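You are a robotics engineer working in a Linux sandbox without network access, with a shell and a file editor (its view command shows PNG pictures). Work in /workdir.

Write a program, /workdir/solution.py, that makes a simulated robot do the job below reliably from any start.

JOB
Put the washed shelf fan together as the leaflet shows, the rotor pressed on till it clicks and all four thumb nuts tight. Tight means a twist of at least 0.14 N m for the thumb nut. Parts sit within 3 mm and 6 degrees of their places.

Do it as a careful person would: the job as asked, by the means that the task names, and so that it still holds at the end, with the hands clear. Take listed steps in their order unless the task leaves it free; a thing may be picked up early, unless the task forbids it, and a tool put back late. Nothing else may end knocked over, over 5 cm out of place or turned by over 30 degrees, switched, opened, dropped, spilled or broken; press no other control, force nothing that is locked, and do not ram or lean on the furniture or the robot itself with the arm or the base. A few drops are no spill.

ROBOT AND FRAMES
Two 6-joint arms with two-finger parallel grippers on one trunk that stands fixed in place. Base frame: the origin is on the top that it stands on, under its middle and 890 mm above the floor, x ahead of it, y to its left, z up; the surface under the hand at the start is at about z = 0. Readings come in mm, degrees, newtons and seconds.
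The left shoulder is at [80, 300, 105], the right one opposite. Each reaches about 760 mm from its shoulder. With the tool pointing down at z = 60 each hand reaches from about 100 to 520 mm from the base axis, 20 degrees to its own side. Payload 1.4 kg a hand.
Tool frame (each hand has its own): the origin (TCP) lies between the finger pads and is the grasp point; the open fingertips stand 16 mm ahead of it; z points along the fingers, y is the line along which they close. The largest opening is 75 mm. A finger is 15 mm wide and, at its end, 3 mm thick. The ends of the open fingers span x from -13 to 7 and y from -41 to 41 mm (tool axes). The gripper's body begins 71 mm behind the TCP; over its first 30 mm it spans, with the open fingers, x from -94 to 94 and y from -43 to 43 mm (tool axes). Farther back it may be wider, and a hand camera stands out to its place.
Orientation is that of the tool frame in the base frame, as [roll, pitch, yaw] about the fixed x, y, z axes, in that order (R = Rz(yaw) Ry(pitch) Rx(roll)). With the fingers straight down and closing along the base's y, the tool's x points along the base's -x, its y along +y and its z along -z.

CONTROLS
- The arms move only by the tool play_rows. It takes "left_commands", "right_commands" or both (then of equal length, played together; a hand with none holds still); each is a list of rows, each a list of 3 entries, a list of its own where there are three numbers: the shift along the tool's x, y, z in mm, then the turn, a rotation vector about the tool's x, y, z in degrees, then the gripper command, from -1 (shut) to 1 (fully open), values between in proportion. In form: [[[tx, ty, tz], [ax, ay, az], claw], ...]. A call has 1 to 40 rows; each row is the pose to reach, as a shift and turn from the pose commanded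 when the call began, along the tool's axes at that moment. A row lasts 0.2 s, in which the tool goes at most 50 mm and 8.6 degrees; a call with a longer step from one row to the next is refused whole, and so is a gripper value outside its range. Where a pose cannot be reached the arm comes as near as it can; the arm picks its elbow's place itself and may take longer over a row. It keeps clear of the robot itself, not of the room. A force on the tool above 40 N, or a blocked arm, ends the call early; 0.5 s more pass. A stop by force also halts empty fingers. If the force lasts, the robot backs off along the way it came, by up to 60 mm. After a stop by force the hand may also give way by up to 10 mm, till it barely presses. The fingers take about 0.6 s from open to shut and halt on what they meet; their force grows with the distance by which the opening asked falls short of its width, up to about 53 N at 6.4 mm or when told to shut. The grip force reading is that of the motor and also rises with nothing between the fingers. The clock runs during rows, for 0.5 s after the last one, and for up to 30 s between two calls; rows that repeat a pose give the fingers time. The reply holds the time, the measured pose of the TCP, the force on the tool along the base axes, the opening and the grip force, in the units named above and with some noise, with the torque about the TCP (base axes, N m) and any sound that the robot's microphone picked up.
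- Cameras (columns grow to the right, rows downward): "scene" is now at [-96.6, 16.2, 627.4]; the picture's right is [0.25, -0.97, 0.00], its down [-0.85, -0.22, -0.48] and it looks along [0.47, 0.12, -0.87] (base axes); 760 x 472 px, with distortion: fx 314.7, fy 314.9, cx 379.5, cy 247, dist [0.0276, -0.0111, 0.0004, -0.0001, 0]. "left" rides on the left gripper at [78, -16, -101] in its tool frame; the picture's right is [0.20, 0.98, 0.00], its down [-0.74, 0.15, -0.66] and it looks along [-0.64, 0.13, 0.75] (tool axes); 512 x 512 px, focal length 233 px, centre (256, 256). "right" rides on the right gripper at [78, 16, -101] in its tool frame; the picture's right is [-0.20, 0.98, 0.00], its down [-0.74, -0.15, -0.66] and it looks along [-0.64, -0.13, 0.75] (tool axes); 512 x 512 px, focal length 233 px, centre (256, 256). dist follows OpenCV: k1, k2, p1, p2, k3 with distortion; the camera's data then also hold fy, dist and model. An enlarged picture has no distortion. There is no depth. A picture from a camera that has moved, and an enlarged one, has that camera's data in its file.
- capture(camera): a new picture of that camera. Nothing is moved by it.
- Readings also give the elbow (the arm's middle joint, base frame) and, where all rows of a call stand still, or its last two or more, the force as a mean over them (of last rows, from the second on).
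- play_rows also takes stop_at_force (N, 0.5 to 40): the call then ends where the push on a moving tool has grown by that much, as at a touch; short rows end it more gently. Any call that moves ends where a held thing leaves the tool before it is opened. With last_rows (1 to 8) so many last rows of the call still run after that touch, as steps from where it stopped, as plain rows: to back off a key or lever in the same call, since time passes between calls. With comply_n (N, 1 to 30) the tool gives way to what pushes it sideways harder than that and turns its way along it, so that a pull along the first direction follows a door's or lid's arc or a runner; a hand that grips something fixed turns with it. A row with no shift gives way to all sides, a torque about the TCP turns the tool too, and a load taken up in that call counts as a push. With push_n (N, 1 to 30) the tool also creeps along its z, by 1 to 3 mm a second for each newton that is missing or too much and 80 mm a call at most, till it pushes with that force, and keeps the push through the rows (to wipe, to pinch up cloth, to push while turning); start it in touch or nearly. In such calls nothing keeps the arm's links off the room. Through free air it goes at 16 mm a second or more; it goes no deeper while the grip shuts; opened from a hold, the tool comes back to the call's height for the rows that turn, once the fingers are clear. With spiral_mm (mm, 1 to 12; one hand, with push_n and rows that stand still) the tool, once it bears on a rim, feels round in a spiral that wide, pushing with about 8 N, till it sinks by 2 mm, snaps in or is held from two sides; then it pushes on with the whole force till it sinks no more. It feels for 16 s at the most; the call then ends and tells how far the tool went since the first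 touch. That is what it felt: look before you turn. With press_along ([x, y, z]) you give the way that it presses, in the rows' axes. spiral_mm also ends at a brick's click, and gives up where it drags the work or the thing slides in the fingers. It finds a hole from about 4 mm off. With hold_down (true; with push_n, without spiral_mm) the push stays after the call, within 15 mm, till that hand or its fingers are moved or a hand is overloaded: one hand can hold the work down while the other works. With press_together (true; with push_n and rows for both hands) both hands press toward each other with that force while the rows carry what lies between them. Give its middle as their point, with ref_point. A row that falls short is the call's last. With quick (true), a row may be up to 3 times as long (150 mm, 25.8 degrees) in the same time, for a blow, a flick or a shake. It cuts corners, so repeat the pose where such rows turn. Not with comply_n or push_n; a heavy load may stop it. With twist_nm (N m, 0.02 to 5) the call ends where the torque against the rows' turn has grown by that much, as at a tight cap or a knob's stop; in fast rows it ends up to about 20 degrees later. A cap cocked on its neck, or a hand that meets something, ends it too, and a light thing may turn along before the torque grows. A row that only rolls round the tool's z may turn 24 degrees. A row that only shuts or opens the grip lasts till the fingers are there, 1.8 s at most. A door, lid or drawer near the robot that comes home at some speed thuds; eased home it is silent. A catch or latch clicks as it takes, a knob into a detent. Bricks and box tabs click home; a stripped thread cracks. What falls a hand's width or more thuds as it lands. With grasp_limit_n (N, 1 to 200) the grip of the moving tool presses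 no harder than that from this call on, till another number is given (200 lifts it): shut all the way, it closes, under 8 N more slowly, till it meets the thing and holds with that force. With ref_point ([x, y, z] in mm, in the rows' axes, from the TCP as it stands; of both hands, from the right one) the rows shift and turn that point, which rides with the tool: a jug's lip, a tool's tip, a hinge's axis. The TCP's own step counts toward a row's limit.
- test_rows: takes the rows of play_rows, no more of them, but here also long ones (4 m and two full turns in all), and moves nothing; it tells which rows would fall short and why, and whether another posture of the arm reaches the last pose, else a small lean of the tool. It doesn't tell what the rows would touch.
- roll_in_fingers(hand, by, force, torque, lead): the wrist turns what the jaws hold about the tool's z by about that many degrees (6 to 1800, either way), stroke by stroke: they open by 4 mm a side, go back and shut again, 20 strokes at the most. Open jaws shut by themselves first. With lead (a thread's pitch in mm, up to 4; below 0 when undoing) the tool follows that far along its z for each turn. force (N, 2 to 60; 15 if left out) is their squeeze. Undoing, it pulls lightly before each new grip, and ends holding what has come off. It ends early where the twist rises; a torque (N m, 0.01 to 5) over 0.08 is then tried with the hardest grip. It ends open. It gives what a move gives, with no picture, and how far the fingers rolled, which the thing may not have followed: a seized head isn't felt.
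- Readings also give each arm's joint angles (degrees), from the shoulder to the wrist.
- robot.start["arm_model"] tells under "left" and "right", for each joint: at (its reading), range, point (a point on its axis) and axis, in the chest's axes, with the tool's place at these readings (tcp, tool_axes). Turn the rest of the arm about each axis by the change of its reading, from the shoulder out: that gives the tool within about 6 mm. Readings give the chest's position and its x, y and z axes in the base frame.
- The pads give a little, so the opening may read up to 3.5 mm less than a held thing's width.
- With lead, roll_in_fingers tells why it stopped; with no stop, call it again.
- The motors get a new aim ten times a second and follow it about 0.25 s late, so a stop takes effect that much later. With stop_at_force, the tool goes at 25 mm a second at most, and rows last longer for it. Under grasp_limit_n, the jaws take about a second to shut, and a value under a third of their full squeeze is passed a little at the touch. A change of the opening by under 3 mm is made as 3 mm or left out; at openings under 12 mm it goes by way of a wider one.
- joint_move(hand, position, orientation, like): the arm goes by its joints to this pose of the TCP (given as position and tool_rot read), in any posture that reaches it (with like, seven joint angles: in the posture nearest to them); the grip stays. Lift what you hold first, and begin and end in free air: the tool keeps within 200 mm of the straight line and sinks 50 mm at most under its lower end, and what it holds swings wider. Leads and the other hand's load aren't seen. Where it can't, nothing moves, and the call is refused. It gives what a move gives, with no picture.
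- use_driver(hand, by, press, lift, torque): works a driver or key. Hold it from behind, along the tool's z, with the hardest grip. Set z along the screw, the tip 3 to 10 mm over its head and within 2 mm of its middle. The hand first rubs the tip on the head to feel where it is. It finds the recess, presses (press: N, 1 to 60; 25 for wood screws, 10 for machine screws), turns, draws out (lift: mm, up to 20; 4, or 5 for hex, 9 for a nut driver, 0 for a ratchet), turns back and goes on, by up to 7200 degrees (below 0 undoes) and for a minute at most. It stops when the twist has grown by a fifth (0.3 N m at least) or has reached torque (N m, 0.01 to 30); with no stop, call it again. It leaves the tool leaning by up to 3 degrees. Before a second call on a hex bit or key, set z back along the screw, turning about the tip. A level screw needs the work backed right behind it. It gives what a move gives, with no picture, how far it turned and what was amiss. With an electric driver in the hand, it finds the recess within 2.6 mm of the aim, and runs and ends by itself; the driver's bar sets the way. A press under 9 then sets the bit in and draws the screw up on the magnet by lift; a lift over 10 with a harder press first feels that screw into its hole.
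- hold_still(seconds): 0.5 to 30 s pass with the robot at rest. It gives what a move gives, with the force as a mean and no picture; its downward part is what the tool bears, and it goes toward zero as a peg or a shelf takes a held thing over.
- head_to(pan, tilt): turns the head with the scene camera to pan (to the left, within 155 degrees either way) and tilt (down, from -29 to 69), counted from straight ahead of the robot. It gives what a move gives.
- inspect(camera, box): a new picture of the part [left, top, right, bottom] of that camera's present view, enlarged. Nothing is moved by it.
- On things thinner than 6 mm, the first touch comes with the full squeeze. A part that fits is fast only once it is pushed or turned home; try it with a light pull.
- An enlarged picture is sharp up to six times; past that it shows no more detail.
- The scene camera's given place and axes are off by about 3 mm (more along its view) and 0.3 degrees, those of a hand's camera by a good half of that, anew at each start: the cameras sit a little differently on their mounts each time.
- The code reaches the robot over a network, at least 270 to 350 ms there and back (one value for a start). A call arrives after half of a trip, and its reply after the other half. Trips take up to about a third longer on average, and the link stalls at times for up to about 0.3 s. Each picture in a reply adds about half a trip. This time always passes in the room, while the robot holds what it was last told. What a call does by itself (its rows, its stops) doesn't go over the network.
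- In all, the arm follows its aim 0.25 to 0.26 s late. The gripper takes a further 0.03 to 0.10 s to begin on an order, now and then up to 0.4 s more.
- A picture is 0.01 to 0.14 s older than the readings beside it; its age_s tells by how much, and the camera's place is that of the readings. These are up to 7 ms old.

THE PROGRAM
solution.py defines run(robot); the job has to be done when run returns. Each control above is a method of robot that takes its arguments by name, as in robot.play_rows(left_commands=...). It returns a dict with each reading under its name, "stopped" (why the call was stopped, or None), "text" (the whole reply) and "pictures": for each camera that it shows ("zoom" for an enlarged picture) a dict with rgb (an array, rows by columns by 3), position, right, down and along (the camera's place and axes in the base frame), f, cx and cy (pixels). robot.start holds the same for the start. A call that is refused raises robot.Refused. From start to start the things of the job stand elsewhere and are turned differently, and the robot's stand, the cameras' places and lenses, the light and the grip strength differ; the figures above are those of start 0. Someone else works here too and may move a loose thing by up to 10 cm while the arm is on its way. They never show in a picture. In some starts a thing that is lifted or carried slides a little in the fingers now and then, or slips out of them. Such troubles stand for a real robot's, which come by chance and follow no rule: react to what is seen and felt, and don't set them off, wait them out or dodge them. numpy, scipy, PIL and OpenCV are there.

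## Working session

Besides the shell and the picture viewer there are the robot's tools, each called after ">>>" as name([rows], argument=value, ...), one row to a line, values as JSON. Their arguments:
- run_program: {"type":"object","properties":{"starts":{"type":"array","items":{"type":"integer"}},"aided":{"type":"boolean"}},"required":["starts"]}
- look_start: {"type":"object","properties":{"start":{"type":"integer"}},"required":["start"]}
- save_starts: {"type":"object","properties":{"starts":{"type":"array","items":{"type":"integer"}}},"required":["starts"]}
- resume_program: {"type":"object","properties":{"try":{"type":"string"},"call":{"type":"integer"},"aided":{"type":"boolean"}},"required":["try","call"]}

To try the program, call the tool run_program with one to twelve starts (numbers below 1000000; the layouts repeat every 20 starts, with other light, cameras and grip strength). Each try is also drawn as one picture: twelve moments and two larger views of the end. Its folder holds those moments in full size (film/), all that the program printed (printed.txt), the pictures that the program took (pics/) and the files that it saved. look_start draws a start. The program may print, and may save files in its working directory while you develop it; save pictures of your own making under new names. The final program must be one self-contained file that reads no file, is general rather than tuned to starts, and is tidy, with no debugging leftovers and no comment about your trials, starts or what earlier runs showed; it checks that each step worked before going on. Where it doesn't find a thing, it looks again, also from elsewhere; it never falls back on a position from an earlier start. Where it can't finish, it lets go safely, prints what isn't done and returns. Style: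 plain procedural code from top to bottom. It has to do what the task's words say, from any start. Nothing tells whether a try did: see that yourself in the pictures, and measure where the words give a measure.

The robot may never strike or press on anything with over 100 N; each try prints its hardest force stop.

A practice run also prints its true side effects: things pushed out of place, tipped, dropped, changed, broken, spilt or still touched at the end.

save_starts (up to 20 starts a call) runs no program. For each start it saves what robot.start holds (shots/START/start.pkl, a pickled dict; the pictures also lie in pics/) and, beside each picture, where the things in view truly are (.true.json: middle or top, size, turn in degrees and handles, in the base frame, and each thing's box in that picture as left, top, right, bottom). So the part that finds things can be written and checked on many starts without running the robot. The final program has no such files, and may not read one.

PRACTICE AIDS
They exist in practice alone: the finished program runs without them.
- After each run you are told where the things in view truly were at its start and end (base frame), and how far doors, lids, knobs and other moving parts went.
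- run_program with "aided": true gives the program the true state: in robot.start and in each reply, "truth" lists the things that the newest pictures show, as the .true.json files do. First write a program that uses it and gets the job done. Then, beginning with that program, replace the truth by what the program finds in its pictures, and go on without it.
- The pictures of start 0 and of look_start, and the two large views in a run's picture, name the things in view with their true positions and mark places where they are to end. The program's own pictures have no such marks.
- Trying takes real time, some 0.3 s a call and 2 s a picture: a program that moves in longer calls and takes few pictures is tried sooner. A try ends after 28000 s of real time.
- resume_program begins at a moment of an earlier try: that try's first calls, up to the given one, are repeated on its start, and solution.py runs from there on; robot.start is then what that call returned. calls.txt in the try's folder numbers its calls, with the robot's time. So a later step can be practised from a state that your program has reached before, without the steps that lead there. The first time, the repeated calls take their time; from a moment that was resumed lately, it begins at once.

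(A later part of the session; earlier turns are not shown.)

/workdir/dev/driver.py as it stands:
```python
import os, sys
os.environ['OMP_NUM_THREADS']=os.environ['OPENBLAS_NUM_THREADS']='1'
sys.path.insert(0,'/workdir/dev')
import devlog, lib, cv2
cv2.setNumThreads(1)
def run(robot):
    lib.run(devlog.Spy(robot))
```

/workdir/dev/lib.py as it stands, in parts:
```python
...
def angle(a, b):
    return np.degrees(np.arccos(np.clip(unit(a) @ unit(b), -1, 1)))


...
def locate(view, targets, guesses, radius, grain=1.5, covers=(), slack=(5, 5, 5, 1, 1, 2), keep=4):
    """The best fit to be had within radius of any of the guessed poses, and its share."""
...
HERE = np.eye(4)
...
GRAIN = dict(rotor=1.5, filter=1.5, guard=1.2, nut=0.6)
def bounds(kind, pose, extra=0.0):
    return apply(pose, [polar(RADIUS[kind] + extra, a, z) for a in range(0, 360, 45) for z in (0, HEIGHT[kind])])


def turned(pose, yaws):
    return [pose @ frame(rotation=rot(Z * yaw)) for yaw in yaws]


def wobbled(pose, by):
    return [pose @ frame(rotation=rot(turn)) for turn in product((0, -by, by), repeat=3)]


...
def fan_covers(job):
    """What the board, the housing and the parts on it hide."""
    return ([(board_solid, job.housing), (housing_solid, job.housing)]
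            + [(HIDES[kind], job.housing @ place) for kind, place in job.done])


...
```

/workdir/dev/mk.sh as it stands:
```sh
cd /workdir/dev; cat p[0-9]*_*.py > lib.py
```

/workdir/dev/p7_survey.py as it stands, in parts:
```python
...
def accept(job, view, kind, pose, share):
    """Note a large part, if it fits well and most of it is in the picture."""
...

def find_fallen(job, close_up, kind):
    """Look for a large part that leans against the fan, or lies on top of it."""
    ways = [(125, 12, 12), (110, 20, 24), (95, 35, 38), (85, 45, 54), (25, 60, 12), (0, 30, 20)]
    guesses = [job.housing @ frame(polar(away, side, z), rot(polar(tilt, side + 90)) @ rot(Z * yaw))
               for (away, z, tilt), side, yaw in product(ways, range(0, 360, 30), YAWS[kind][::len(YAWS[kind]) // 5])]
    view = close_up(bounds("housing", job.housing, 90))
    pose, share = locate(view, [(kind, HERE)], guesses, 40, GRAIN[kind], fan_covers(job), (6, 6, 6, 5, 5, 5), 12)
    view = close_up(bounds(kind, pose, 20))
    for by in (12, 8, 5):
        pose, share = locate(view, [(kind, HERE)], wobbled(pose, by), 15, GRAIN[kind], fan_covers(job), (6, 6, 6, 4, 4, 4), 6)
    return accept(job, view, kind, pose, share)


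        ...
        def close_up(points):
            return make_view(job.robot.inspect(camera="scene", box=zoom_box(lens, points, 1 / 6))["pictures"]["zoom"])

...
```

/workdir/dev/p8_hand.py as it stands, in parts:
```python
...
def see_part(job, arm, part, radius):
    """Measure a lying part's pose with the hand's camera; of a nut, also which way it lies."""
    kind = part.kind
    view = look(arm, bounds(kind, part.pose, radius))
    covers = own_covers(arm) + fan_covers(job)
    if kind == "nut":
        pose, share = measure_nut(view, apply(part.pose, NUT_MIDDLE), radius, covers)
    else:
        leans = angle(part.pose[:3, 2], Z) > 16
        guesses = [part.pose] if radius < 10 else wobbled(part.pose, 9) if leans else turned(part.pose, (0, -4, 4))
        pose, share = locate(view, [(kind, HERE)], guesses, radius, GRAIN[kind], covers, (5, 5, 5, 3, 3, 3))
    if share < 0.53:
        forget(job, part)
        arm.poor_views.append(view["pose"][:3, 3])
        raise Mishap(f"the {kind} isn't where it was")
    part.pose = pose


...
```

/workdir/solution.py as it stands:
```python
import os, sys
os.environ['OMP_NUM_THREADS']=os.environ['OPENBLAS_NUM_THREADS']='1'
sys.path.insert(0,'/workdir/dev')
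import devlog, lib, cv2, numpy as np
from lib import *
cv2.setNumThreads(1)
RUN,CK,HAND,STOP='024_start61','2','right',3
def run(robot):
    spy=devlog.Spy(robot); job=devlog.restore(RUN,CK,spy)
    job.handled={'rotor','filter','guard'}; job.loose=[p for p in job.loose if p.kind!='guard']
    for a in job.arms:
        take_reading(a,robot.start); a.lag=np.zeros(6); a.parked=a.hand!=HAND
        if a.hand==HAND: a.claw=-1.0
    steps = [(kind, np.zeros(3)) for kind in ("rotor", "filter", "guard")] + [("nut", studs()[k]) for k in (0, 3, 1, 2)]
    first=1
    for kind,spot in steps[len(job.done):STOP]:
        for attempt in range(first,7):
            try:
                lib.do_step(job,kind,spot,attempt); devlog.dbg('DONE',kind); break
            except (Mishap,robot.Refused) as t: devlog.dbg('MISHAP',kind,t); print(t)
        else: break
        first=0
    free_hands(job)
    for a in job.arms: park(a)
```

```bash
cd /workdir; cut -c1-190 runs/025_start61/log.txt | grep -v settle | head -70
```

```text
   5  186.9       fit 1 fil+gua+hou 0.45 [-1.3 -0.4  0.3 -0.2  0.5 -0.3]
  10  193.5       fit 2 gua 0.08 [ 23.2 -15.3   1.5  -1.   -0.7  29.6]
  10  193.5       fit 3 gua 0.07 [ 4.   4.6  0.4  0.1  0.3 35.1]
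  11  193.5       fit 4 gua 0.04 [ 13.1   1.9  -2.3  -0.3  -0.3 -35.9]
  11  193.5       fit 5 gua 0.05 [ 18.   -4.1   0.6   0.5  -0.3 -41.7]
  12  193.5       fit 6 gua 0.25 [ 12.5   0.7   0.3  -2.1  -0.4 -14.3]
  13  193.5       fit 7 gua 0.66 [-17.4 -81.7 -41.   29.7 -62.4  33.1]
  14  193.5       fit 8 gua 0.59 [-0.5  1.1  0.7 12.4 11.7 13. ]
  14  193.5       fit 9 gua 0.51 [-0.8  1.6  1.8  8.8  8.6  2.1]
  14  193.5       fit 10 gua 0.53 [ 2.7 -4.3 -2.8  3.   3.4 -0.3]
  14  193.5    survey [('nut', array([464., -38.,  12.]), 1), ('nut', array([198., -79.,  12.]), 0), ('nut', array([492.,  82.,  12.]), 0), ('nut', array([173.,   7.,  10.]), 90), ('guard', 
  14  193.5 PLAN guard right 0.2 [ 384.4 -213.1   45.8] direct
  16  208.4       fit 11 fil+hou 0.84 [ 0.7 -1.4 -0.4 -0.  -0.2 -0.7]
  16  208.4    anchor right [ 0.7 -1.4 -0.4 -0.  -0.2 -0.7] bias [ 0.8 -0.6  0.6 -0.8  1.1 -1.8]
  18  211.0       fit 12 fil+hou 0.83 [-0.8  1.3  0.4 -0.1 -0.1  0.3]
  18  211.0    anchor right [-0.8  1.3  0.4 -0.1 -0.1  0.3] bias [ 0.4 -0.6  0.6 -0.8  1.  -1.8]
  20  215.5       fit 13 gua 0.51 [-3.3  5.3  2.4  9.8  9.8 17.3]
  20  215.5 MISHAP guard the guard isn't where it was
  24  223.2       fit 14 fil+gua+hou 0.43 [-0.6 -0.7  0.3 -0.2  0.6  0. ]
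  29  229.8       fit 15 gua 0.08 [ 21.4 -13.7   1.   -0.2  -0.2  28.5]
  29  229.8       fit 16 gua 0.07 [ 3.9  4.6  0.4  0.2  0.2 35.2]
  30  229.8       fit 17 gua 0.04 [ 16.1   1.2  -2.9  -0.5  -0.5 -41.8]
  30  229.8       fit 18 gua 0.05 [ 20.9  -8.1  -0.1  -0.4  -0.7 -44. ]
  31  229.8       fit 19 gua 0.23 [ 12.2   2.2  -0.   -3.2  -1.2 -14.8]
  32  229.8       fit 20 gua 0.65 [-21.  -80.7 -41.5  -4.7 -73.5  86.6]
  33  229.8       fit 21 gua 0.54 [ 2.4  3.3  2.1 12.2 10.4 14.6]
  33  229.8       fit 22 gua 0.53 [0.4 0.5 0.3 8.  8.2 7.7]
  33  229.8       fit 23 gua 0.69 [-4.  -5.2 -2.7  2.7  5.5  8.5]
  33  229.8    survey [('nut', array([464., -38.,  12.]), 1), ('nut', array([198., -79.,  12.]), 0), ('nut', array([492.,  82.,  12.]), 0), ('nut', array([173.,   7.,  10.]), 90), ('guard', 
  33  229.8 PLAN guard right 0.2 [ 381.7 -211.9   48.6] direct
  35  245.0       fit 24 fil+hou 0.82 [ 1.  -1.7 -0.6  0.   0.1 -0.3]
  35  245.0    anchor right [ 1.  -1.7 -0.6  0.   0.1 -0.3] bias [ 0.8 -0.7  0.6 -0.7  1.1 -1.7]
  37  247.9       fit 25 fil+hou 0.82 [-1.   1.8  0.2  0.1 -0.   0.3]
  37  247.9    anchor right [-1.   1.8  0.2  0.1 -0.   0.3] bias [ 0.5 -0.6  0.5 -0.7  1.1 -1.7]
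  39  252.4       fit 26 gua 0.81 [2.5 3.1 0.7 9.5 8.9 9.7]
  41  255.2       fit 27 gua 0.84 [ 0.2 -0.1  0.3 -0.1  0.   0.1]
  44  260.0    grasp error [ 0.7 -1.1  0.5  0.1  0.4  0.2]
  47  264.0       fit 28 gua 0.82 [-0.8 -0.2  1.2 -0.3  0.6  0.1]
  47  264.0    held 29.8 [ 0.1  0.4 -0.5  0.7 -0.2 -0.3]
  49  268.8       fit 29 gua 0.80 [ 0.   0.   0.4 -0.1  0.1 -0.2]
  52  274.3    gate 64 [0. 0.] [-0.3 -0.3] 56.7 [ 0.6  0.1 -0.1]
  54  277.3       touch 3 3.2 [0.  0.5 4.1]
  55  278.5    rests [-0.2 -0.1  0.7 -0.  -0.1 -0.1]
  59  284.8       fit 30 fil+gua+hou 0.67 [-1.2 -0.5  0.7 -0.1  0.8  0.1]
  59  284.8    anchor right [-1.2 -0.5  0.7 -0.1  0.8  0.1] bias [ 0.7 -1.3  1.5 -1.7  1.5 -1.4]
  60  284.8       fit 31 gua 0.76 [ 0.1 -0.2  0.3  0.2 -0.9 -0. ]
  60  284.8    seen guard 0.76 [ 0.1 -0.2 49.2] [ 0.  -0.2 49.3] 0.9
  60  284.8 DONE guard
CKPT 3 call 60
```

```bash
cd /workdir/dev; python - <<'E'
def sub(f,a,b):
    s=open(f).read(); assert s.count(a)==1,(f,a,s.count(a)); open(f,'w').write(s.replace(a,b))
sub('p7_survey.py','''    pose, share = locate(view, [(kind, HERE)], guesses, 40, GRAIN[kind], fan_covers(job), (6, 6, 6, 5, 5, 5), 12)
    view = close_up(bounds(kind, pose, 20))
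    for by in (12, 8, 5):
        pose, share = locate(view, [(kind, HERE)], wobbled(pose, by), 15, GRAIN[kind], fan_covers(job), (6, 6, 6, 4, 4, 4), 6)
    return accept(job, view, kind, pose, share)
''','''    pose, share = locate(view, [(kind, HERE)], guesses, 40, GRAIN[kind], fan_covers(job), (6, 6, 6, 5, 5, 5), 12)
    if share > 0.35:
        view = close_up(bounds(kind, pose, 20))
        accept(job, view, kind, *fit_leaning(view, kind, pose, 15, fan_covers(job)))
''')
sub('p7_survey.py','''def find_fallen''','''def fit_leaning(view, kind, pose, radius, covers):
    """The best fit for a part whose tilt is only roughly known."""
    best = pose, 0.0
    for by in (12, 8, 4):
        found = locate(view, [(kind, HERE)], wobbled(best[0], by), radius, GRAIN[kind], covers, (6, 6, 6, 4, 4, 4), 10)
        best = max(best, found, key=lambda item: item[1])
    return best


def find_fallen''')
sub('p8_hand.py','''    else:
        leans = angle(part.pose[:3, 2], Z) > 16
        guesses = [part.pose] if radius < 10 else wobbled(part.pose, 9) if leans else turned(part.pose, (0, -4, 4))
''','''    elif angle(part.pose[:3, 2], Z) > 18:
        pose, share = fit_leaning(view, kind, part.pose, radius, covers)
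    else:
        guesses = turned(part.pose, (0, -4, 4) if radius > 10 else [0])
''')
E
cat > build.py <<'E'
import glob,re
s=''.join(open(f).read() for f in sorted(glob.glob('/workdir/dev/p[0-9]_*.py')))
s=''.join(l for l in s.splitlines(True) if not l.rstrip().endswith('#dbg'))
s=re.sub(r'\n{4,}','\n\n\n',s).rstrip()+'\n'
s=open('/workdir/dev/header.txt').read()+s
open('/workdir/dev/final.py','w').write(s)
print(len(s.splitlines()),'lines; longest',max(map(len,s.splitlines())))
E
cat > header.txt <<'E'
"""Puts the shelf fan together: the rotor pressed on, the filter and the guard over the studs, four thumb nuts tight.

The parts are found by fitting their outlines to pictures. The arms' readings are corrected by the sight of the
fan in the hands' cameras, and the last millimetres of each fit are found by touch.
"""
E
sh mk.sh; python build.py; python -c "import final"; python -m pyflakes final.py 2>&1 | head; cp final.py ../solution.py
```

```text
1616 lines; longest 130
python3.13: No module named pyflakes
```

>>> run_program(starts=[80,87])

```text
start 80: the program ran to its end; ended at 952 s after 427 calls; force stops 0; side effects: none; picture: runs/026_start80/film.png
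truly, at the start (base frame, mm): dust filter middle [212.0, -210.0, 18.0], turned -86.0 degrees; wire guard middle [143.0, -23.0, 19.0], turned 101.0 degrees; seven-vane rotor middle [167.0, 161.0, 27.0], turned 45.0 degrees; thumb nut middle [319.0, 150.0, 20.0], turned -132.0 degrees; thumb nut middle [443.0, 216.0, 20.0], turned -31.0 degrees; thumb nut middle [377.0, 29.0, 20.0], turned -171.0 degrees; thumb nut middle [417.0, 109.0, 20.0], turned -126.0 degrees; fan leaflet middle [547.0, -100.0, 133.0], turned -90.0 degrees; misting bottle trigger middle [219.0, 458.0, 184.0], turned to -0.0 degrees (shut 0.0, open 20.0); misting bottle middle [189.0, 463.0, 114.0], turned 170.0 degrees; fan housing middle [290.0, -30.0, 44.0], turned -90.0 degrees; fan work board middle [290.0, -30.0, 12.0], turned -90.0 degrees
truly, at the end (base frame, mm): dust filter middle [290.0, -30.0, 55.0], turned -91.0 degrees; wire guard middle [290.0, -30.0, 69.0], turned 89.0 degrees; thumb nut middle [237.0, -82.0, 71.0], turned 142.0 degrees; thumb nut middle [343.0, 22.0, 71.0], turned -118.0 degrees; thumb nut middle [342.0, -83.0, 71.0], turned 117.0 degrees; thumb nut middle [238.0, 23.0, 71.0], turned 179.0 degrees; misting bottle trigger middle [219.0, 458.0, 184.0], turned to -0.0 degrees (shut 0.0, open 20.0); misting bottle middle [189.0, 463.0, 114.0], turned 170.0 degrees; fan leaflet middle [548.0, -100.0, 133.0], turned -90.0 degrees
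truly, parts that move: misting bottle trigger turns from 0 (shut) to 20 (open) degrees: -0 at the start, -0 to -0 on the way, -0 at the end
Trouble with the nut: the nut isn't between the fingers.
Trouble with the nut: the nut isn't between the fingers.
Trouble with the nut: the nut isn't between the fingers.
Trouble with the nut: the nut isn't between the fingers.
Trouble with the nut: the nut isn't between the fingers.
Trouble with the nut: the nut isn't between the fingers.
The fan is put together.

start 87: the program ran to its end; ended at 808 s after 362 calls; force stops 0; side effects: none; picture: runs/026_start87/film.png
truly, at the start (base frame, mm): dust filter middle [213.0, -200.0, 18.0], turned 108.0 degrees; wire guard middle [382.0, -244.0, 20.0], turned 105.0 degrees; seven-vane rotor middle [283.0, 196.0, 27.0], turned 97.0 degrees; thumb nut middle [194.0, 157.0, 20.0], turned -5.0 degrees; thumb nut middle [254.0, 0.0, 20.0], turned 59.0 degrees; thumb nut middle [472.0, -81.0, 20.0], turned -23.0 degrees; thumb nut middle [429.0, 150.0, 20.0], turned 152.0 degrees; misting bottle middle [239.0, 463.0, 114.0], turned 170.0 degrees; fan leaflet middle [597.0, -100.0, 133.0], turned -90.0 degrees; fan housing middle [340.0, -30.0, 44.0], turned -90.0 degrees; fan work board middle [340.0, -30.0, 12.0], turned -90.0 degrees
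truly, at the end (base frame, mm): dust filter middle [339.0, -31.0, 55.0], turned -1.0 degrees; wire guard middle [339.0, -31.0, 69.0], turned 179.0 degrees; seven-vane rotor middle [340.0, -30.0, 32.0], turned 81.0 degrees; thumb nut middle [288.0, 23.0, 71.0], turned -4.0 degrees; thumb nut middle [392.0, -83.0, 71.0], turned -10.0 degrees; thumb nut middle [393.0, 22.0, 71.0], turned -61.0 degrees; thumb nut middle [287.0, -82.0, 71.0], turned 50.0 degrees; misting bottle trigger middle [269.0, 458.0, 184.0], turned to -0.0 degrees (shut 0.0, open 20.0); misting bottle middle [239.0, 463.0, 114.0], turned 170.0 degrees
truly, parts that move: misting bottle trigger turns from 0 (shut) to 20 (open) degrees: -0 at the start, -0 to -0 on the way, -0 at the end
The fan is put together.
```

```bash
cd /workdir; cp dev/final.py dev/old/final_026.py; cp dev/driver.py solution.py
```

```text
(no output)
```

>>> run_program(starts=[80,81,82,83,86,88,90,92,93,96,97,98])

```text
start 80: the program ran to its end; ended at 831 s after 372 calls; force stops 0; side effects: none; picture: runs/027_start80/film.png
truly, at the start (base frame, mm): dust filter middle [212.0, -210.0, 18.0], turned -86.0 degrees; wire guard middle [143.0, -23.0, 19.0], turned 101.0 degrees; seven-vane rotor middle [167.0, 161.0, 27.0], turned 45.0 degrees; thumb nut middle [319.0, 150.0, 20.0], turned -132.0 degrees; thumb nut middle [443.0, 216.0, 20.0], turned -31.0 degrees; thumb nut middle [377.0, 29.0, 20.0], turned -171.0 degrees; thumb nut middle [417.0, 109.0, 20.0], turned -126.0 degrees; fan leaflet middle [547.0, -100.0, 133.0], turned -90.0 degrees; misting bottle trigger middle [219.0, 458.0, 184.0], turned to -0.0 degrees (shut 0.0, open 20.0); misting bottle middle [189.0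, 463.0, 114.0], turned 170.0 degrees; fan housing middle [290.0, -30.0, 44.0], turned -90.0 degrees; fan work board middle [290.0, -30.0, 12.0], turned -90.0 degrees
truly, at the end (base frame, mm): dust filter middle [291.0, -31.0, 55.0], turned -91.0 degrees; wire guard middle [291.0, -30.0, 69.0], turned 89.0 degrees; thumb nut middle [237.0, -82.0, 71.0], turned 142.0 degrees; thumb nut middle [343.0, 22.0, 71.0], turned -109.0 degrees; thumb nut middle [342.0, -83.0, 71.0], turned -107.0 degrees; thumb nut middle [238.0, 23.0, 71.0], turned 180.0 degrees; misting bottle trigger middle [219.0, 458.0, 184.0], turned to -0.0 degrees (shut 0.0, open 20.0); misting bottle middle [189.0, 463.0, 114.0], turned 170.0 degrees; fan leaflet middle [549.0, -100.0, 133.0], turned -90.0 degrees
truly, parts that move: misting bottle trigger turns from 0 (shut) to 20 (open) degrees: -0 at the start, -0 to -0 on the way, -0 at the end
Trouble with the rotor: the rotor isn't where it was.
The fan is put together.

start 81: the program ran to its end; ended at 843 s after 372 calls; force stops 0; side effects: none; picture: runs/027_start81/film.png
truly, at the start (base frame, mm): dust filter middle [219.0, -383.0, 18.0], turned 34.0 degrees; wire guard middle [422.0, -310.0, 20.0], turned -95.0 degrees; seven-vane rotor middle [325.0, 138.0, 25.0], turned -172.0 degrees; thumb nut middle [493.0, 85.0, 20.0], turned 104.0 degrees; thumb nut middle [196.0, -77.0, 20.0], turned -117.0 degrees; thumb nut middle [164.0, 9.0, 10.0], turned -90.0 degrees; thumb nut middle [464.0, -36.0, 20.0], turned -81.0 degrees; misting bottle trigger middle [269.0, 358.0, 184.0], turned to -0.0 degrees (shut 0.0, open 20.0); misting bottle middle [239.0, 363.0, 114.0], turned 170.0 degrees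; fan housing middle [340.0, -130.0, 44.0], turned -90.0 degrees; fan work board middle [340.0, -130.0, 12.0], turned -90.0 degrees; fan leaflet middle [597.0, -200.0, 133.0], turned -90.0 degrees
truly, at the end (base frame, mm): dust filter middle [339.0, -130.0, 55.0], turned 179.0 degrees; wire guard middle [339.0, -130.0, 69.0], turned -91.0 degrees; seven-vane rotor middle [340.0, -130.0, 32.0], turned 93.0 degrees; thumb nut middle [288.0, -77.0, 71.0], turned 15.0 degrees; thumb nut middle [287.0, -182.0, 71.0], turned 158.0 degrees; thumb nut middle [392.0, -183.0, 71.0], turned -57.0 degrees; thumb nut middle [393.0, -78.0, 71.0], turned -134.0 degrees; misting bottle trigger middle [269.0, 358.0, 184.0], turned to -0.0 degrees (shut 0.0, open 20.0); misting bottle middle [239.0, 363.0, 114.0], turned 170.0 degrees; fan housing middle [340.0, -130.0, 44.0], turned -91.0 degrees; fan leaflet middle [597.0, -200.0, 133.0], turned -90.0 degrees; fan work board middle [340.0, -130.0, 12.0], turned -90.0 degrees
truly, parts that move: misting bottle trigger turns from 0 (shut) to 20 (open) degrees: -0 at the start, -0 to -0 on the way, -0 at the end
The fan is put together.

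start 82: the program ran to its end; ended at 850 s after 376 calls; force stops 0; side effects: none; picture: runs/027_start82/film.png
truly, at the start (base frame, mm): dust filter middle [224.0, -198.0, 18.0], turned 145.0 degrees; wire guard middle [422.0, -210.0, 20.0], turned -95.0 degrees; seven-vane rotor middle [294.0, 224.0, 27.0], turned 148.0 degrees; thumb nut middle [533.0, 180.0, 8.0], turned 46.0 degrees; thumb nut middle [206.0, 69.0, 20.0], turned 142.0 degrees; thumb nut middle [420.0, 260.0, 8.0], turned -15.0 degrees; thumb nut middle [397.0, 160.0, 20.0], turned -45.0 degrees; misting bottle middle [239.0, 463.0, 114.0], turned 170.0 degrees; fan leaflet middle [597.0, -100.0, 133.0], turned -90.0 degrees; fan housing middle [340.0, -30.0, 44.0], turned -90.0 degrees; fan work board middle [340.0, -30.0, 12.0], turned -90.0 degrees
truly, at the end (base frame, mm): dust filter middle [340.0, -31.0, 55.0], turned 179.0 degrees; wire guard middle [340.0, -31.0, 69.0], turned -91.0 degrees; seven-vane rotor middle [340.0, -30.0, 32.0], turned 117.0 degrees; thumb nut middle [288.0, 23.0, 71.0], turned -56.0 degrees; thumb nut middle [287.0, -82.0, 71.0], turned 57.0 degrees; thumb nut middle [392.0, -83.0, 71.0], turned 169.0 degrees; thumb nut middle [393.0, 22.0, 71.0], turned -112.0 degrees; misting bottle trigger middle [269.0, 458.0, 184.0], turned to -0.0 degrees (shut 0.0, open 20.0); misting bottle middle [239.0, 463.0, 114.0], turned 170.0 degrees
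truly, parts that move: misting bottle trigger turns from 0 (shut) to 20 (open) degrees: -0 at the start, -0 to -0 on the way, -0 at the end
The fan is put together.

start 83: the program ran to its end; ended at 811 s after 364 calls; force stops 0; side effects: none; picture: runs/027_start83/film.png
truly, at the start (base frame, mm): dust filter middle [174.0, -146.0, 17.0], turned -93.0 degrees; wire guard middle [415.0, -150.0, 20.0], turned 95.0 degrees; seven-vane rotor middle [184.0, 78.0, 27.0], turned -84.0 degrees; thumb nut middle [444.0, 57.0, 20.0], turned 176.0 degrees; thumb nut middle [194.0, 198.0, 20.0], turned -169.0 degrees; thumb nut middle [352.0, 278.0, 20.0], turned 5.0 degrees; thumb nut middle [292.0, 303.0, 20.0], turned -85.0 degrees; fan housing middle [340.0, 70.0, 44.0], turned -90.0 degrees; fan work board middle [340.0, 70.0, 12.0], turned -90.0 degrees; misting bottle trigger middle [269.0, 558.0, 184.0], turned to -0.0 degrees (shut 0.0, open 20.0); misting bottle middle [239.0, 563.0, 114.0], turned 170.0 degrees; fan leaflet middle [597.0, 0.0, 133.0], turned -90.0 degrees
truly, at the end (base frame, mm): dust filter middle [339.0, 70.0, 55.0], turned -1.0 degrees; wire guard middle [340.0, 69.0, 69.0], turned 89.0 degrees; thumb nut middle [392.0, 17.0, 71.0], turned 137.0 degrees; thumb nut middle [393.0, 122.0, 71.0], turned -128.0 degrees; thumb nut middle [288.0, 123.0, 71.0], turned -6.0 degrees; thumb nut middle [287.0, 18.0, 71.0], turned 119.0 degrees; misting bottle trigger middle [269.0, 558.0, 184.0], turned to -0.0 degrees (shut 0.0, open 20.0); misting bottle middle [239.0, 563.0, 114.0], turned 170.0 degrees; fan housing middle [340.0, 70.0, 44.0], turned -91.0 degrees; fan work board middle [340.0, 70.0, 12.0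], turned -90.0 degrees
truly, parts that move: misting bottle trigger turns from 0 (shut) to 20 (open) degrees: -0 at the start, -0 to -0 on the way, -0 at the end
Trouble with the nut: the nut isn't where it was.
The fan is put together.

start 86: the program ran to its end; ended at 936 s after 410 calls; force stops 0; side effects: none; picture: runs/027_start86/film.png
truly, at the start (base frame, mm): dust filter middle [246.0, -230.0, 18.0], turned -52.0 degrees; wire guard middle [416.0, -175.0, 20.0], turned 178.0 degrees; seven-vane rotor middle [191.0, 165.0, 27.0], turned -110.0 degrees; thumb nut middle [222.0, -49.0, 20.0], turned 31.0 degrees; thumb nut middle [563.0, 154.0, 10.0], turned -15.0 degrees; thumb nut middle [254.0, 49.0, 20.0], turned -174.0 degrees; thumb nut middle [371.0, 85.0, 20.0], turned 75.0 degrees; misting bottle middle [239.0, 463.0, 114.0], turned 170.0 degrees; fan leaflet middle [597.0, -100.0, 133.0], turned -90.0 degrees; fan housing middle [340.0, -30.0, 44.0], turned -90.0 degrees; fan work board middle [340.0, -30.0, 12.0], turned -90.0 degrees
truly, at the end (base frame, mm): dust filter middle [340.0, -31.0, 55.0], turned -1.0 degrees; wire guard middle [340.0, -31.0, 69.0], turned 179.0 degrees; thumb nut middle [287.0, -82.0, 71.0], turned -81.0 degrees; thumb nut middle [392.0, -83.0, 71.0], turned 52.0 degrees; thumb nut middle [288.0, 23.0, 71.0], turned 54.0 degrees; thumb nut middle [393.0, 22.0, 71.0], turned -2.0 degrees; misting bottle trigger middle [269.0, 458.0, 184.0], turned to -0.0 degrees (shut 0.0, open 20.0); misting bottle middle [239.0, 463.0, 114.0], turned 170.0 degrees
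truly, parts that move: misting bottle trigger turns from 0 (shut) to 20 (open) degrees: -0 at the start, -0 to -0 on the way, -0 at the end
Trouble with the nut: the nut isn't where it was.
Trouble with the nut: the nut isn't where it was.
The fan is put together.

start 88: the program ran to its end; ended at 768 s after 333 calls; force stops 0; side effects: none; picture: runs/027_start88/film.png
truly, at the start (base frame, mm): dust filter middle [128.0, -119.0, 17.0], turned -16.0 degrees; wire guard middle [372.0, -160.0, 20.0], turned -95.0 degrees; seven-vane rotor middle [154.0, 67.0, 27.0], turned -80.0 degrees; thumb nut middle [180.0, 206.0, 20.0], turned 125.0 degrees; thumb nut middle [396.0, 237.0, 20.0], turned 16.0 degrees; thumb nut middle [423.0, 42.0, 20.0], turned 169.0 degrees; thumb nut middle [264.0, 218.0, 20.0], turned 177.0 degrees; misting bottle trigger middle [219.0, 508.0, 184.0], turned to -0.0 degrees (shut 0.0, open 20.0); fan leaflet middle [547.0, -50.0, 133.0], turned -90.0 degrees; fan housing middle [290.0, 20.0, 44.0], turned -90.0 degrees; misting bottle middle [189.0, 513.0, 114.0], turned 170.0 degrees; fan work board middle [290.0, 20.0, 12.0], turned -90.0 degrees
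truly, at the end (base frame, mm): dust filter middle [290.0, 21.0, 55.0], turned -1.0 degrees; wire guard middle [291.0, 20.0, 69.0], turned -91.0 degrees; thumb nut middle [342.0, -33.0, 71.0], turned 9.0 degrees; thumb nut middle [237.0, -32.0, 71.0], turned -84.0 degrees; thumb nut middle [238.0, 73.0, 71.0], turned 123.0 degrees; thumb nut middle [343.0, 72.0, 71.0], turned 94.0 degrees; misting bottle trigger middle [219.0, 508.0, 184.0], turned to -0.0 degrees (shut 0.0, open 20.0); misting bottle middle [189.0, 513.0, 114.0], turned 170.0 degrees
truly, parts that move: misting bottle trigger turns from 0 (shut) to 20 (open) degrees: -0 at the start, -0 to -0 on the way, -0 at the end
The fan is put together.

start 90: the program ran to its end; ended at 793 s after 343 calls; force stops 0; side effects: none; picture: runs/027_start90/film.png
truly, at the start (base frame, mm): dust filter middle [244.0, -247.0, 18.0], turned -147.0 degrees; wire guard middle [422.0, -210.0, 20.0], turned -95.0 degrees; seven-vane rotor middle [173.0, 134.0, 26.0], turned 151.0 degrees; thumb nut middle [298.0, 90.0, 20.0], turned 169.0 degrees; thumb nut middle [478.0, 227.0, 20.0], turned -175.0 degrees; thumb nut middle [246.0, -66.0, 20.0], turned -120.0 degrees; thumb nut middle [376.0, 70.0, 20.0], turned 12.0 degrees; misting bottle middle [239.0, 463.0, 114.0], turned 170.0 degrees; fan leaflet middle [597.0, -100.0, 133.0], turned -90.0 degrees; fan housing middle [340.0, -30.0, 44.0], turned -90.0 degrees; fan work board middle [340.0, -30.0, 12.0], turned -90.0 degrees
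truly, at the end (base frame, mm): dust filter middle [341.0, -30.0, 55.0], turned -91.0 degrees; wire guard middle [341.0, -30.0, 69.0], turned -91.0 degrees; thumb nut middle [287.0, -82.0, 71.0], turned 101.0 degrees; thumb nut middle [393.0, 22.0, 71.0], turned 105.0 degrees; thumb nut middle [392.0, -83.0, 71.0], turned -171.0 degrees; thumb nut middle [288.0, 23.0, 71.0], turned -164.0 degrees; misting bottle trigger middle [269.0, 458.0, 184.0], turned to -0.0 degrees (shut 0.0, open 20.0); misting bottle middle [239.0, 463.0, 114.0], turned 170.0 degrees
truly, parts that move: misting bottle trigger turns from 0 (shut) to 20 (open) degrees: -0 at the start, -0 to -0 on the way, -0 at the end
The fan is put together.

start 92: the program ran to its end; ended at 890 s after 396 calls; force stops 0; side effects: none; picture: runs/027_start92/film.png
truly, at the start (base frame, mm): dust filter middle [212.0, -380.0, 18.0], turned 129.0 degrees; wire guard middle [401.0, -363.0, 20.0], turned -129.0 degrees; seven-vane rotor middle [237.0, 103.0, 27.0], turned 20.0 degrees; thumb nut middle [539.0, 102.0, 8.0], turned -170.0 degrees; thumb nut middle [199.0, -10.0, 20.0], turned -30.0 degrees; thumb nut middle [336.0, 38.0, 20.0], turned -14.0 degrees; thumb nut middle [201.0, -59.0, 20.0], turned -93.0 degrees; misting bottle trigger middle [270.0, 360.0, 184.0], turned to -0.0 degrees (shut 0.0, open 20.0); misting bottle middle [240.0, 364.0, 114.0], turned 173.0 degrees; fan housing middle [340.0, -130.0, 44.0], turned -90.0 degrees; fan work board middle [340.0, -130.0, 12.0], turned -90.0 degrees; fan leaflet middle [597.0, -200.0, 133.0], turned -90.0 degrees
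truly, at the end (base frame, mm): dust filter middle [339.0, -131.0, 55.0], turned 89.0 degrees; wire guard middle [339.0, -131.0, 69.0], turned -91.0 degrees; thumb nut middle [392.0, -183.0, 71.0], turned -44.0 degrees; thumb nut middle [393.0, -78.0, 71.0], turned -113.0 degrees; thumb nut middle [288.0, -77.0, 71.0], turned -77.0 degrees; thumb nut middle [287.0, -182.0, 71.0], turned 175.0 degrees; misting bottle trigger middle [270.0, 360.0, 184.0], turned to -0.0 degrees (shut 0.0, open 20.0); misting bottle middle [240.0, 364.0, 114.0], turned 173.0 degrees; fan housing middle [340.0, -130.0, 44.0], turned -91.0 degrees; fan leaflet middle [597.0, -200.0, 133.0], turned -90.0 degrees; fan work board middle [340.0, -130.0, 12.0], turned -90.0 degrees
truly, parts that move: misting bottle trigger turns from 0 (shut) to 20 (open) degrees: -0 at the start, -0 to -0 on the way, -0 at the end
Trouble with the nut: stopped in row 30 (left hand): the held thing left the tool; the commanded pose is now the measured one.
The fan is put together.

start 93: the program ran to its end; ended at 737 s after 341 calls; force stops 0; side effects: none; picture: runs/027_start93/film.png
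truly, at the start (base frame, mm): dust filter middle [198.0, -160.0, 18.0], turned 81.0 degrees; wire guard middle [407.0, -385.0, 19.0], turned 5.0 degrees; seven-vane rotor middle [212.0, 114.0, 27.0], turned -115.0 degrees; thumb nut middle [181.0, -65.0, 20.0], turned 13.0 degrees; thumb nut middle [231.0, -57.0, 20.0], turned -98.0 degrees; thumb nut middle [451.0, -157.0, 20.0], turned -69.0 degrees; thumb nut middle [363.0, -1.0, 20.0], turned -67.0 degrees; misting bottle trigger middle [269.0, 358.0, 184.0], turned to -0.0 degrees (shut 0.0, open 20.0); misting bottle middle [239.0, 363.0, 114.0], turned 170.0 degrees; fan housing middle [340.0, -130.0, 44.0], turned -90.0 degrees; fan work board middle [340.0, -130.0, 12.0], turned -90.0 degrees; fan leaflet middle [597.0, -200.0, 133.0], turned -90.0 degrees
truly, at the end (base frame, mm): dust filter middle [340.0, -130.0, 55.0], turned -1.0 degrees; wire guard middle [340.0, -130.0, 69.0], turned 89.0 degrees; thumb nut middle [181.0, -65.0, 20.0], turned 13.0 degrees; thumb nut middle [287.0, -182.0, 71.0], turned 167.0 degrees; thumb nut middle [393.0, -78.0, 71.0], turned -106.0 degrees; thumb nut middle [288.0, -77.0, 71.0], turned -126.0 degrees; misting bottle trigger middle [269.0, 358.0, 184.0], turned to -0.0 degrees (shut 0.0, open 20.0); misting bottle middle [239.0, 363.0, 114.0], turned 170.0 degrees; fan housing middle [340.0, -130.0, 44.0], turned -91.0 degrees; fan leaflet middle [597.0, -200.0, 133.0], turned -90.0 degrees; fan work board middle [340.0, -130.0, 12.0], turned -90.0 degrees
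truly, parts that move: misting bottle trigger turns from 0 (shut) to 20 (open) degrees: -0 at the start, -0 to -0 on the way, -0 at the end
Trouble with the nut: the nut lies where no hand can take it.
Trouble with the nut: the nut lies where no hand can take it.
Trouble with the nut: the nut lies where no hand can take it.
Trouble with the nut: the nut lies where no hand can take it.
Trouble with the nut: the nut lies where no hand can take it.
Trouble with the nut: the nut lies where no hand can take it.
Trouble with the nut: the nut lies where no hand can take it.
Not done: nut.

start 96: the program ran to its end; ended at 880 s after 392 calls; force stops 0; side effects: none; picture: runs/027_start96/film.png
truly, at the start (base frame, mm): dust filter middle [232.0, -185.0, 18.0], turned -165.0 degrees; wire guard middle [422.0, -210.0, 20.0], turned -95.0 degrees; seven-vane rotor middle [280.0, 195.0, 27.0], turned 139.0 degrees; thumb nut middle [249.0, 21.0, 20.0], turned -159.0 degrees; thumb nut middle [186.0, 63.0, 20.0], turned 70.0 degrees; thumb nut middle [245.0, -50.0, 20.0], turned 175.0 degrees; thumb nut middle [518.0, 187.0, 10.0], turned -86.0 degrees; misting bottle middle [239.0, 463.0, 114.0], turned 170.0 degrees; fan leaflet middle [597.0, -100.0, 133.0], turned -90.0 degrees; fan housing middle [340.0, -30.0, 44.0], turned -90.0 degrees; fan work board middle [340.0, -30.0, 12.0], turned -90.0 degrees
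truly, at the end (base frame, mm): dust filter middle [340.0, -30.0, 55.0], turned 179.0 degrees; wire guard middle [340.0, -30.0, 69.0], turned -91.0 degrees; seven-vane rotor middle [340.0, -30.0, 32.0], turned 117.0 degrees; thumb nut middle [393.0, 22.0, 71.0], turned 101.0 degrees; thumb nut middle [287.0, -82.0, 71.0], turned -13.0 degrees; thumb nut middle [288.0, 23.0, 71.0], turned 119.0 degrees; thumb nut middle [392.0, -83.0, 71.0], turned 52.0 degrees; misting bottle trigger middle [269.0, 458.0, 184.0], turned to -0.0 degrees (shut 0.0, open 20.0); misting bottle middle [239.0, 463.0, 114.0], turned 170.0 degrees; fan housing middle [340.0, -30.0, 44.0], turned -91.0 degrees
truly, parts that move: misting bottle trigger turns from 0 (shut) to 20 (open) degrees: -0 at the start, -0 to -0 on the way, -0 at the end
Trouble with the nut: the nut isn't where it was.
The fan is put together.

start 97: the program ran to its end; ended at 1030 s after 445 calls; force stops 0; side effects: none; picture: runs/027_start97/film.png
truly, at the start (base frame, mm): dust filter middle [235.0, -255.0, 18.0], turned 39.0 degrees; wire guard middle [422.0, -210.0, 20.0], turned -95.0 degrees; seven-vane rotor middle [299.0, 133.0, 27.0], turned 89.0 degrees; thumb nut middle [193.0, -90.0, 20.0], turned 100.0 degrees; thumb nut middle [150.0, 140.0, 8.0], turned -106.0 degrees; thumb nut middle [196.0, 57.0, 20.0], turned 168.0 degrees; thumb nut middle [195.0, 9.0, 20.0], turned 26.0 degrees; misting bottle middle [239.0, 463.0, 114.0], turned 170.0 degrees; fan leaflet middle [597.0, -100.0, 133.0], turned -90.0 degrees; fan housing middle [340.0, -30.0, 44.0], turned -90.0 degrees; fan work board middle [340.0, -30.0, 12.0], turned -90.0 degrees
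truly, at the end (base frame, mm): dust filter middle [340.0, -31.0, 55.0], turned 89.0 degrees; wire guard middle [340.0, -31.0, 69.0], turned -91.0 degrees; seven-vane rotor middle [340.0, -30.0, 32.0], turned 80.0 degrees; thumb nut middle [288.0, 23.0, 71.0], turned 75.0 degrees; thumb nut middle [392.0, -83.0, 71.0], turned -98.0 degrees; thumb nut middle [287.0, -82.0, 71.0], turned 87.0 degrees; thumb nut middle [393.0, 22.0, 71.0], turned -9.0 degrees; misting bottle trigger middle [269.0, 458.0, 184.0], turned to -0.0 degrees (shut 0.0, open 20.0); misting bottle middle [239.0, 463.0, 114.0], turned 170.0 degrees
truly, parts that move: misting bottle trigger turns from 0 (shut) to 20 (open) degrees: -0 at the start, -0 to -0 on the way, -0 at the end
Trouble with the rotor: the rotor isn't where it was.
The fan is put together.

start 98: the program ran to its end; ended at 832 s after 352 calls; force stops 0; side effects: none; picture: runs/027_start98/film.png
truly, at the start (base frame, mm): dust filter middle [174.0, -89.0, 17.0], turned 92.0 degrees; wire guard middle [216.0, -331.0, 20.0], turned 117.0 degrees; seven-vane rotor middle [288.0, 137.0, 26.0], turned -71.0 degrees; thumb nut middle [486.0, 119.0, 20.0], turned 143.0 degrees; thumb nut middle [430.0, 128.0, 20.0], turned -134.0 degrees; thumb nut middle [306.0, -219.0, 20.0], turned 78.0 degrees; thumb nut middle [458.0, -107.0, 20.0], turned 126.0 degrees; misting bottle trigger middle [269.0, 358.0, 184.0], turned to -0.0 degrees (shut 0.0, open 20.0); misting bottle middle [239.0, 363.0, 114.0], turned 170.0 degrees; fan housing middle [340.0, -130.0, 44.0], turned -90.0 degrees; fan work board middle [340.0, -130.0, 12.0], turned -90.0 degrees; fan leaflet middle [597.0, -200.0,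 133.0], turned -90.0 degrees
truly, at the end (base frame, mm): dust filter middle [340.0, -131.0, 55.0], turned -1.0 degrees; wire guard middle [340.0, -131.0, 69.0], turned -91.0 degrees; seven-vane rotor middle [340.0, -130.0, 32.0], turned -60.0 degrees; thumb nut middle [288.0, -77.0, 71.0], turned 48.0 degrees; thumb nut middle [393.0, -78.0, 71.0], turned 155.0 degrees; thumb nut middle [392.0, -183.0, 71.0], turned 17.0 degrees; thumb nut middle [287.0, -182.0, 71.0], turned 69.0 degrees; misting bottle trigger middle [269.0, 358.0, 184.0], turned to -0.0 degrees (shut 0.0, open 20.0); misting bottle middle [239.0, 363.0, 114.0], turned 170.0 degrees; fan housing middle [340.0, -130.0, 44.0], turned -91.0 degrees; fan leaflet middle [598.0, -200.0, 133.0], turned -90.0 degrees; fan work board middle [340.0, -130.0, 12.0], turned -90.0 degrees
truly, parts that move: misting bottle trigger turns from 0 (shut) to 20 (open) degrees: -0 at the start, -0 to -0 on the way, -0 at the end
The fan is put together.
```

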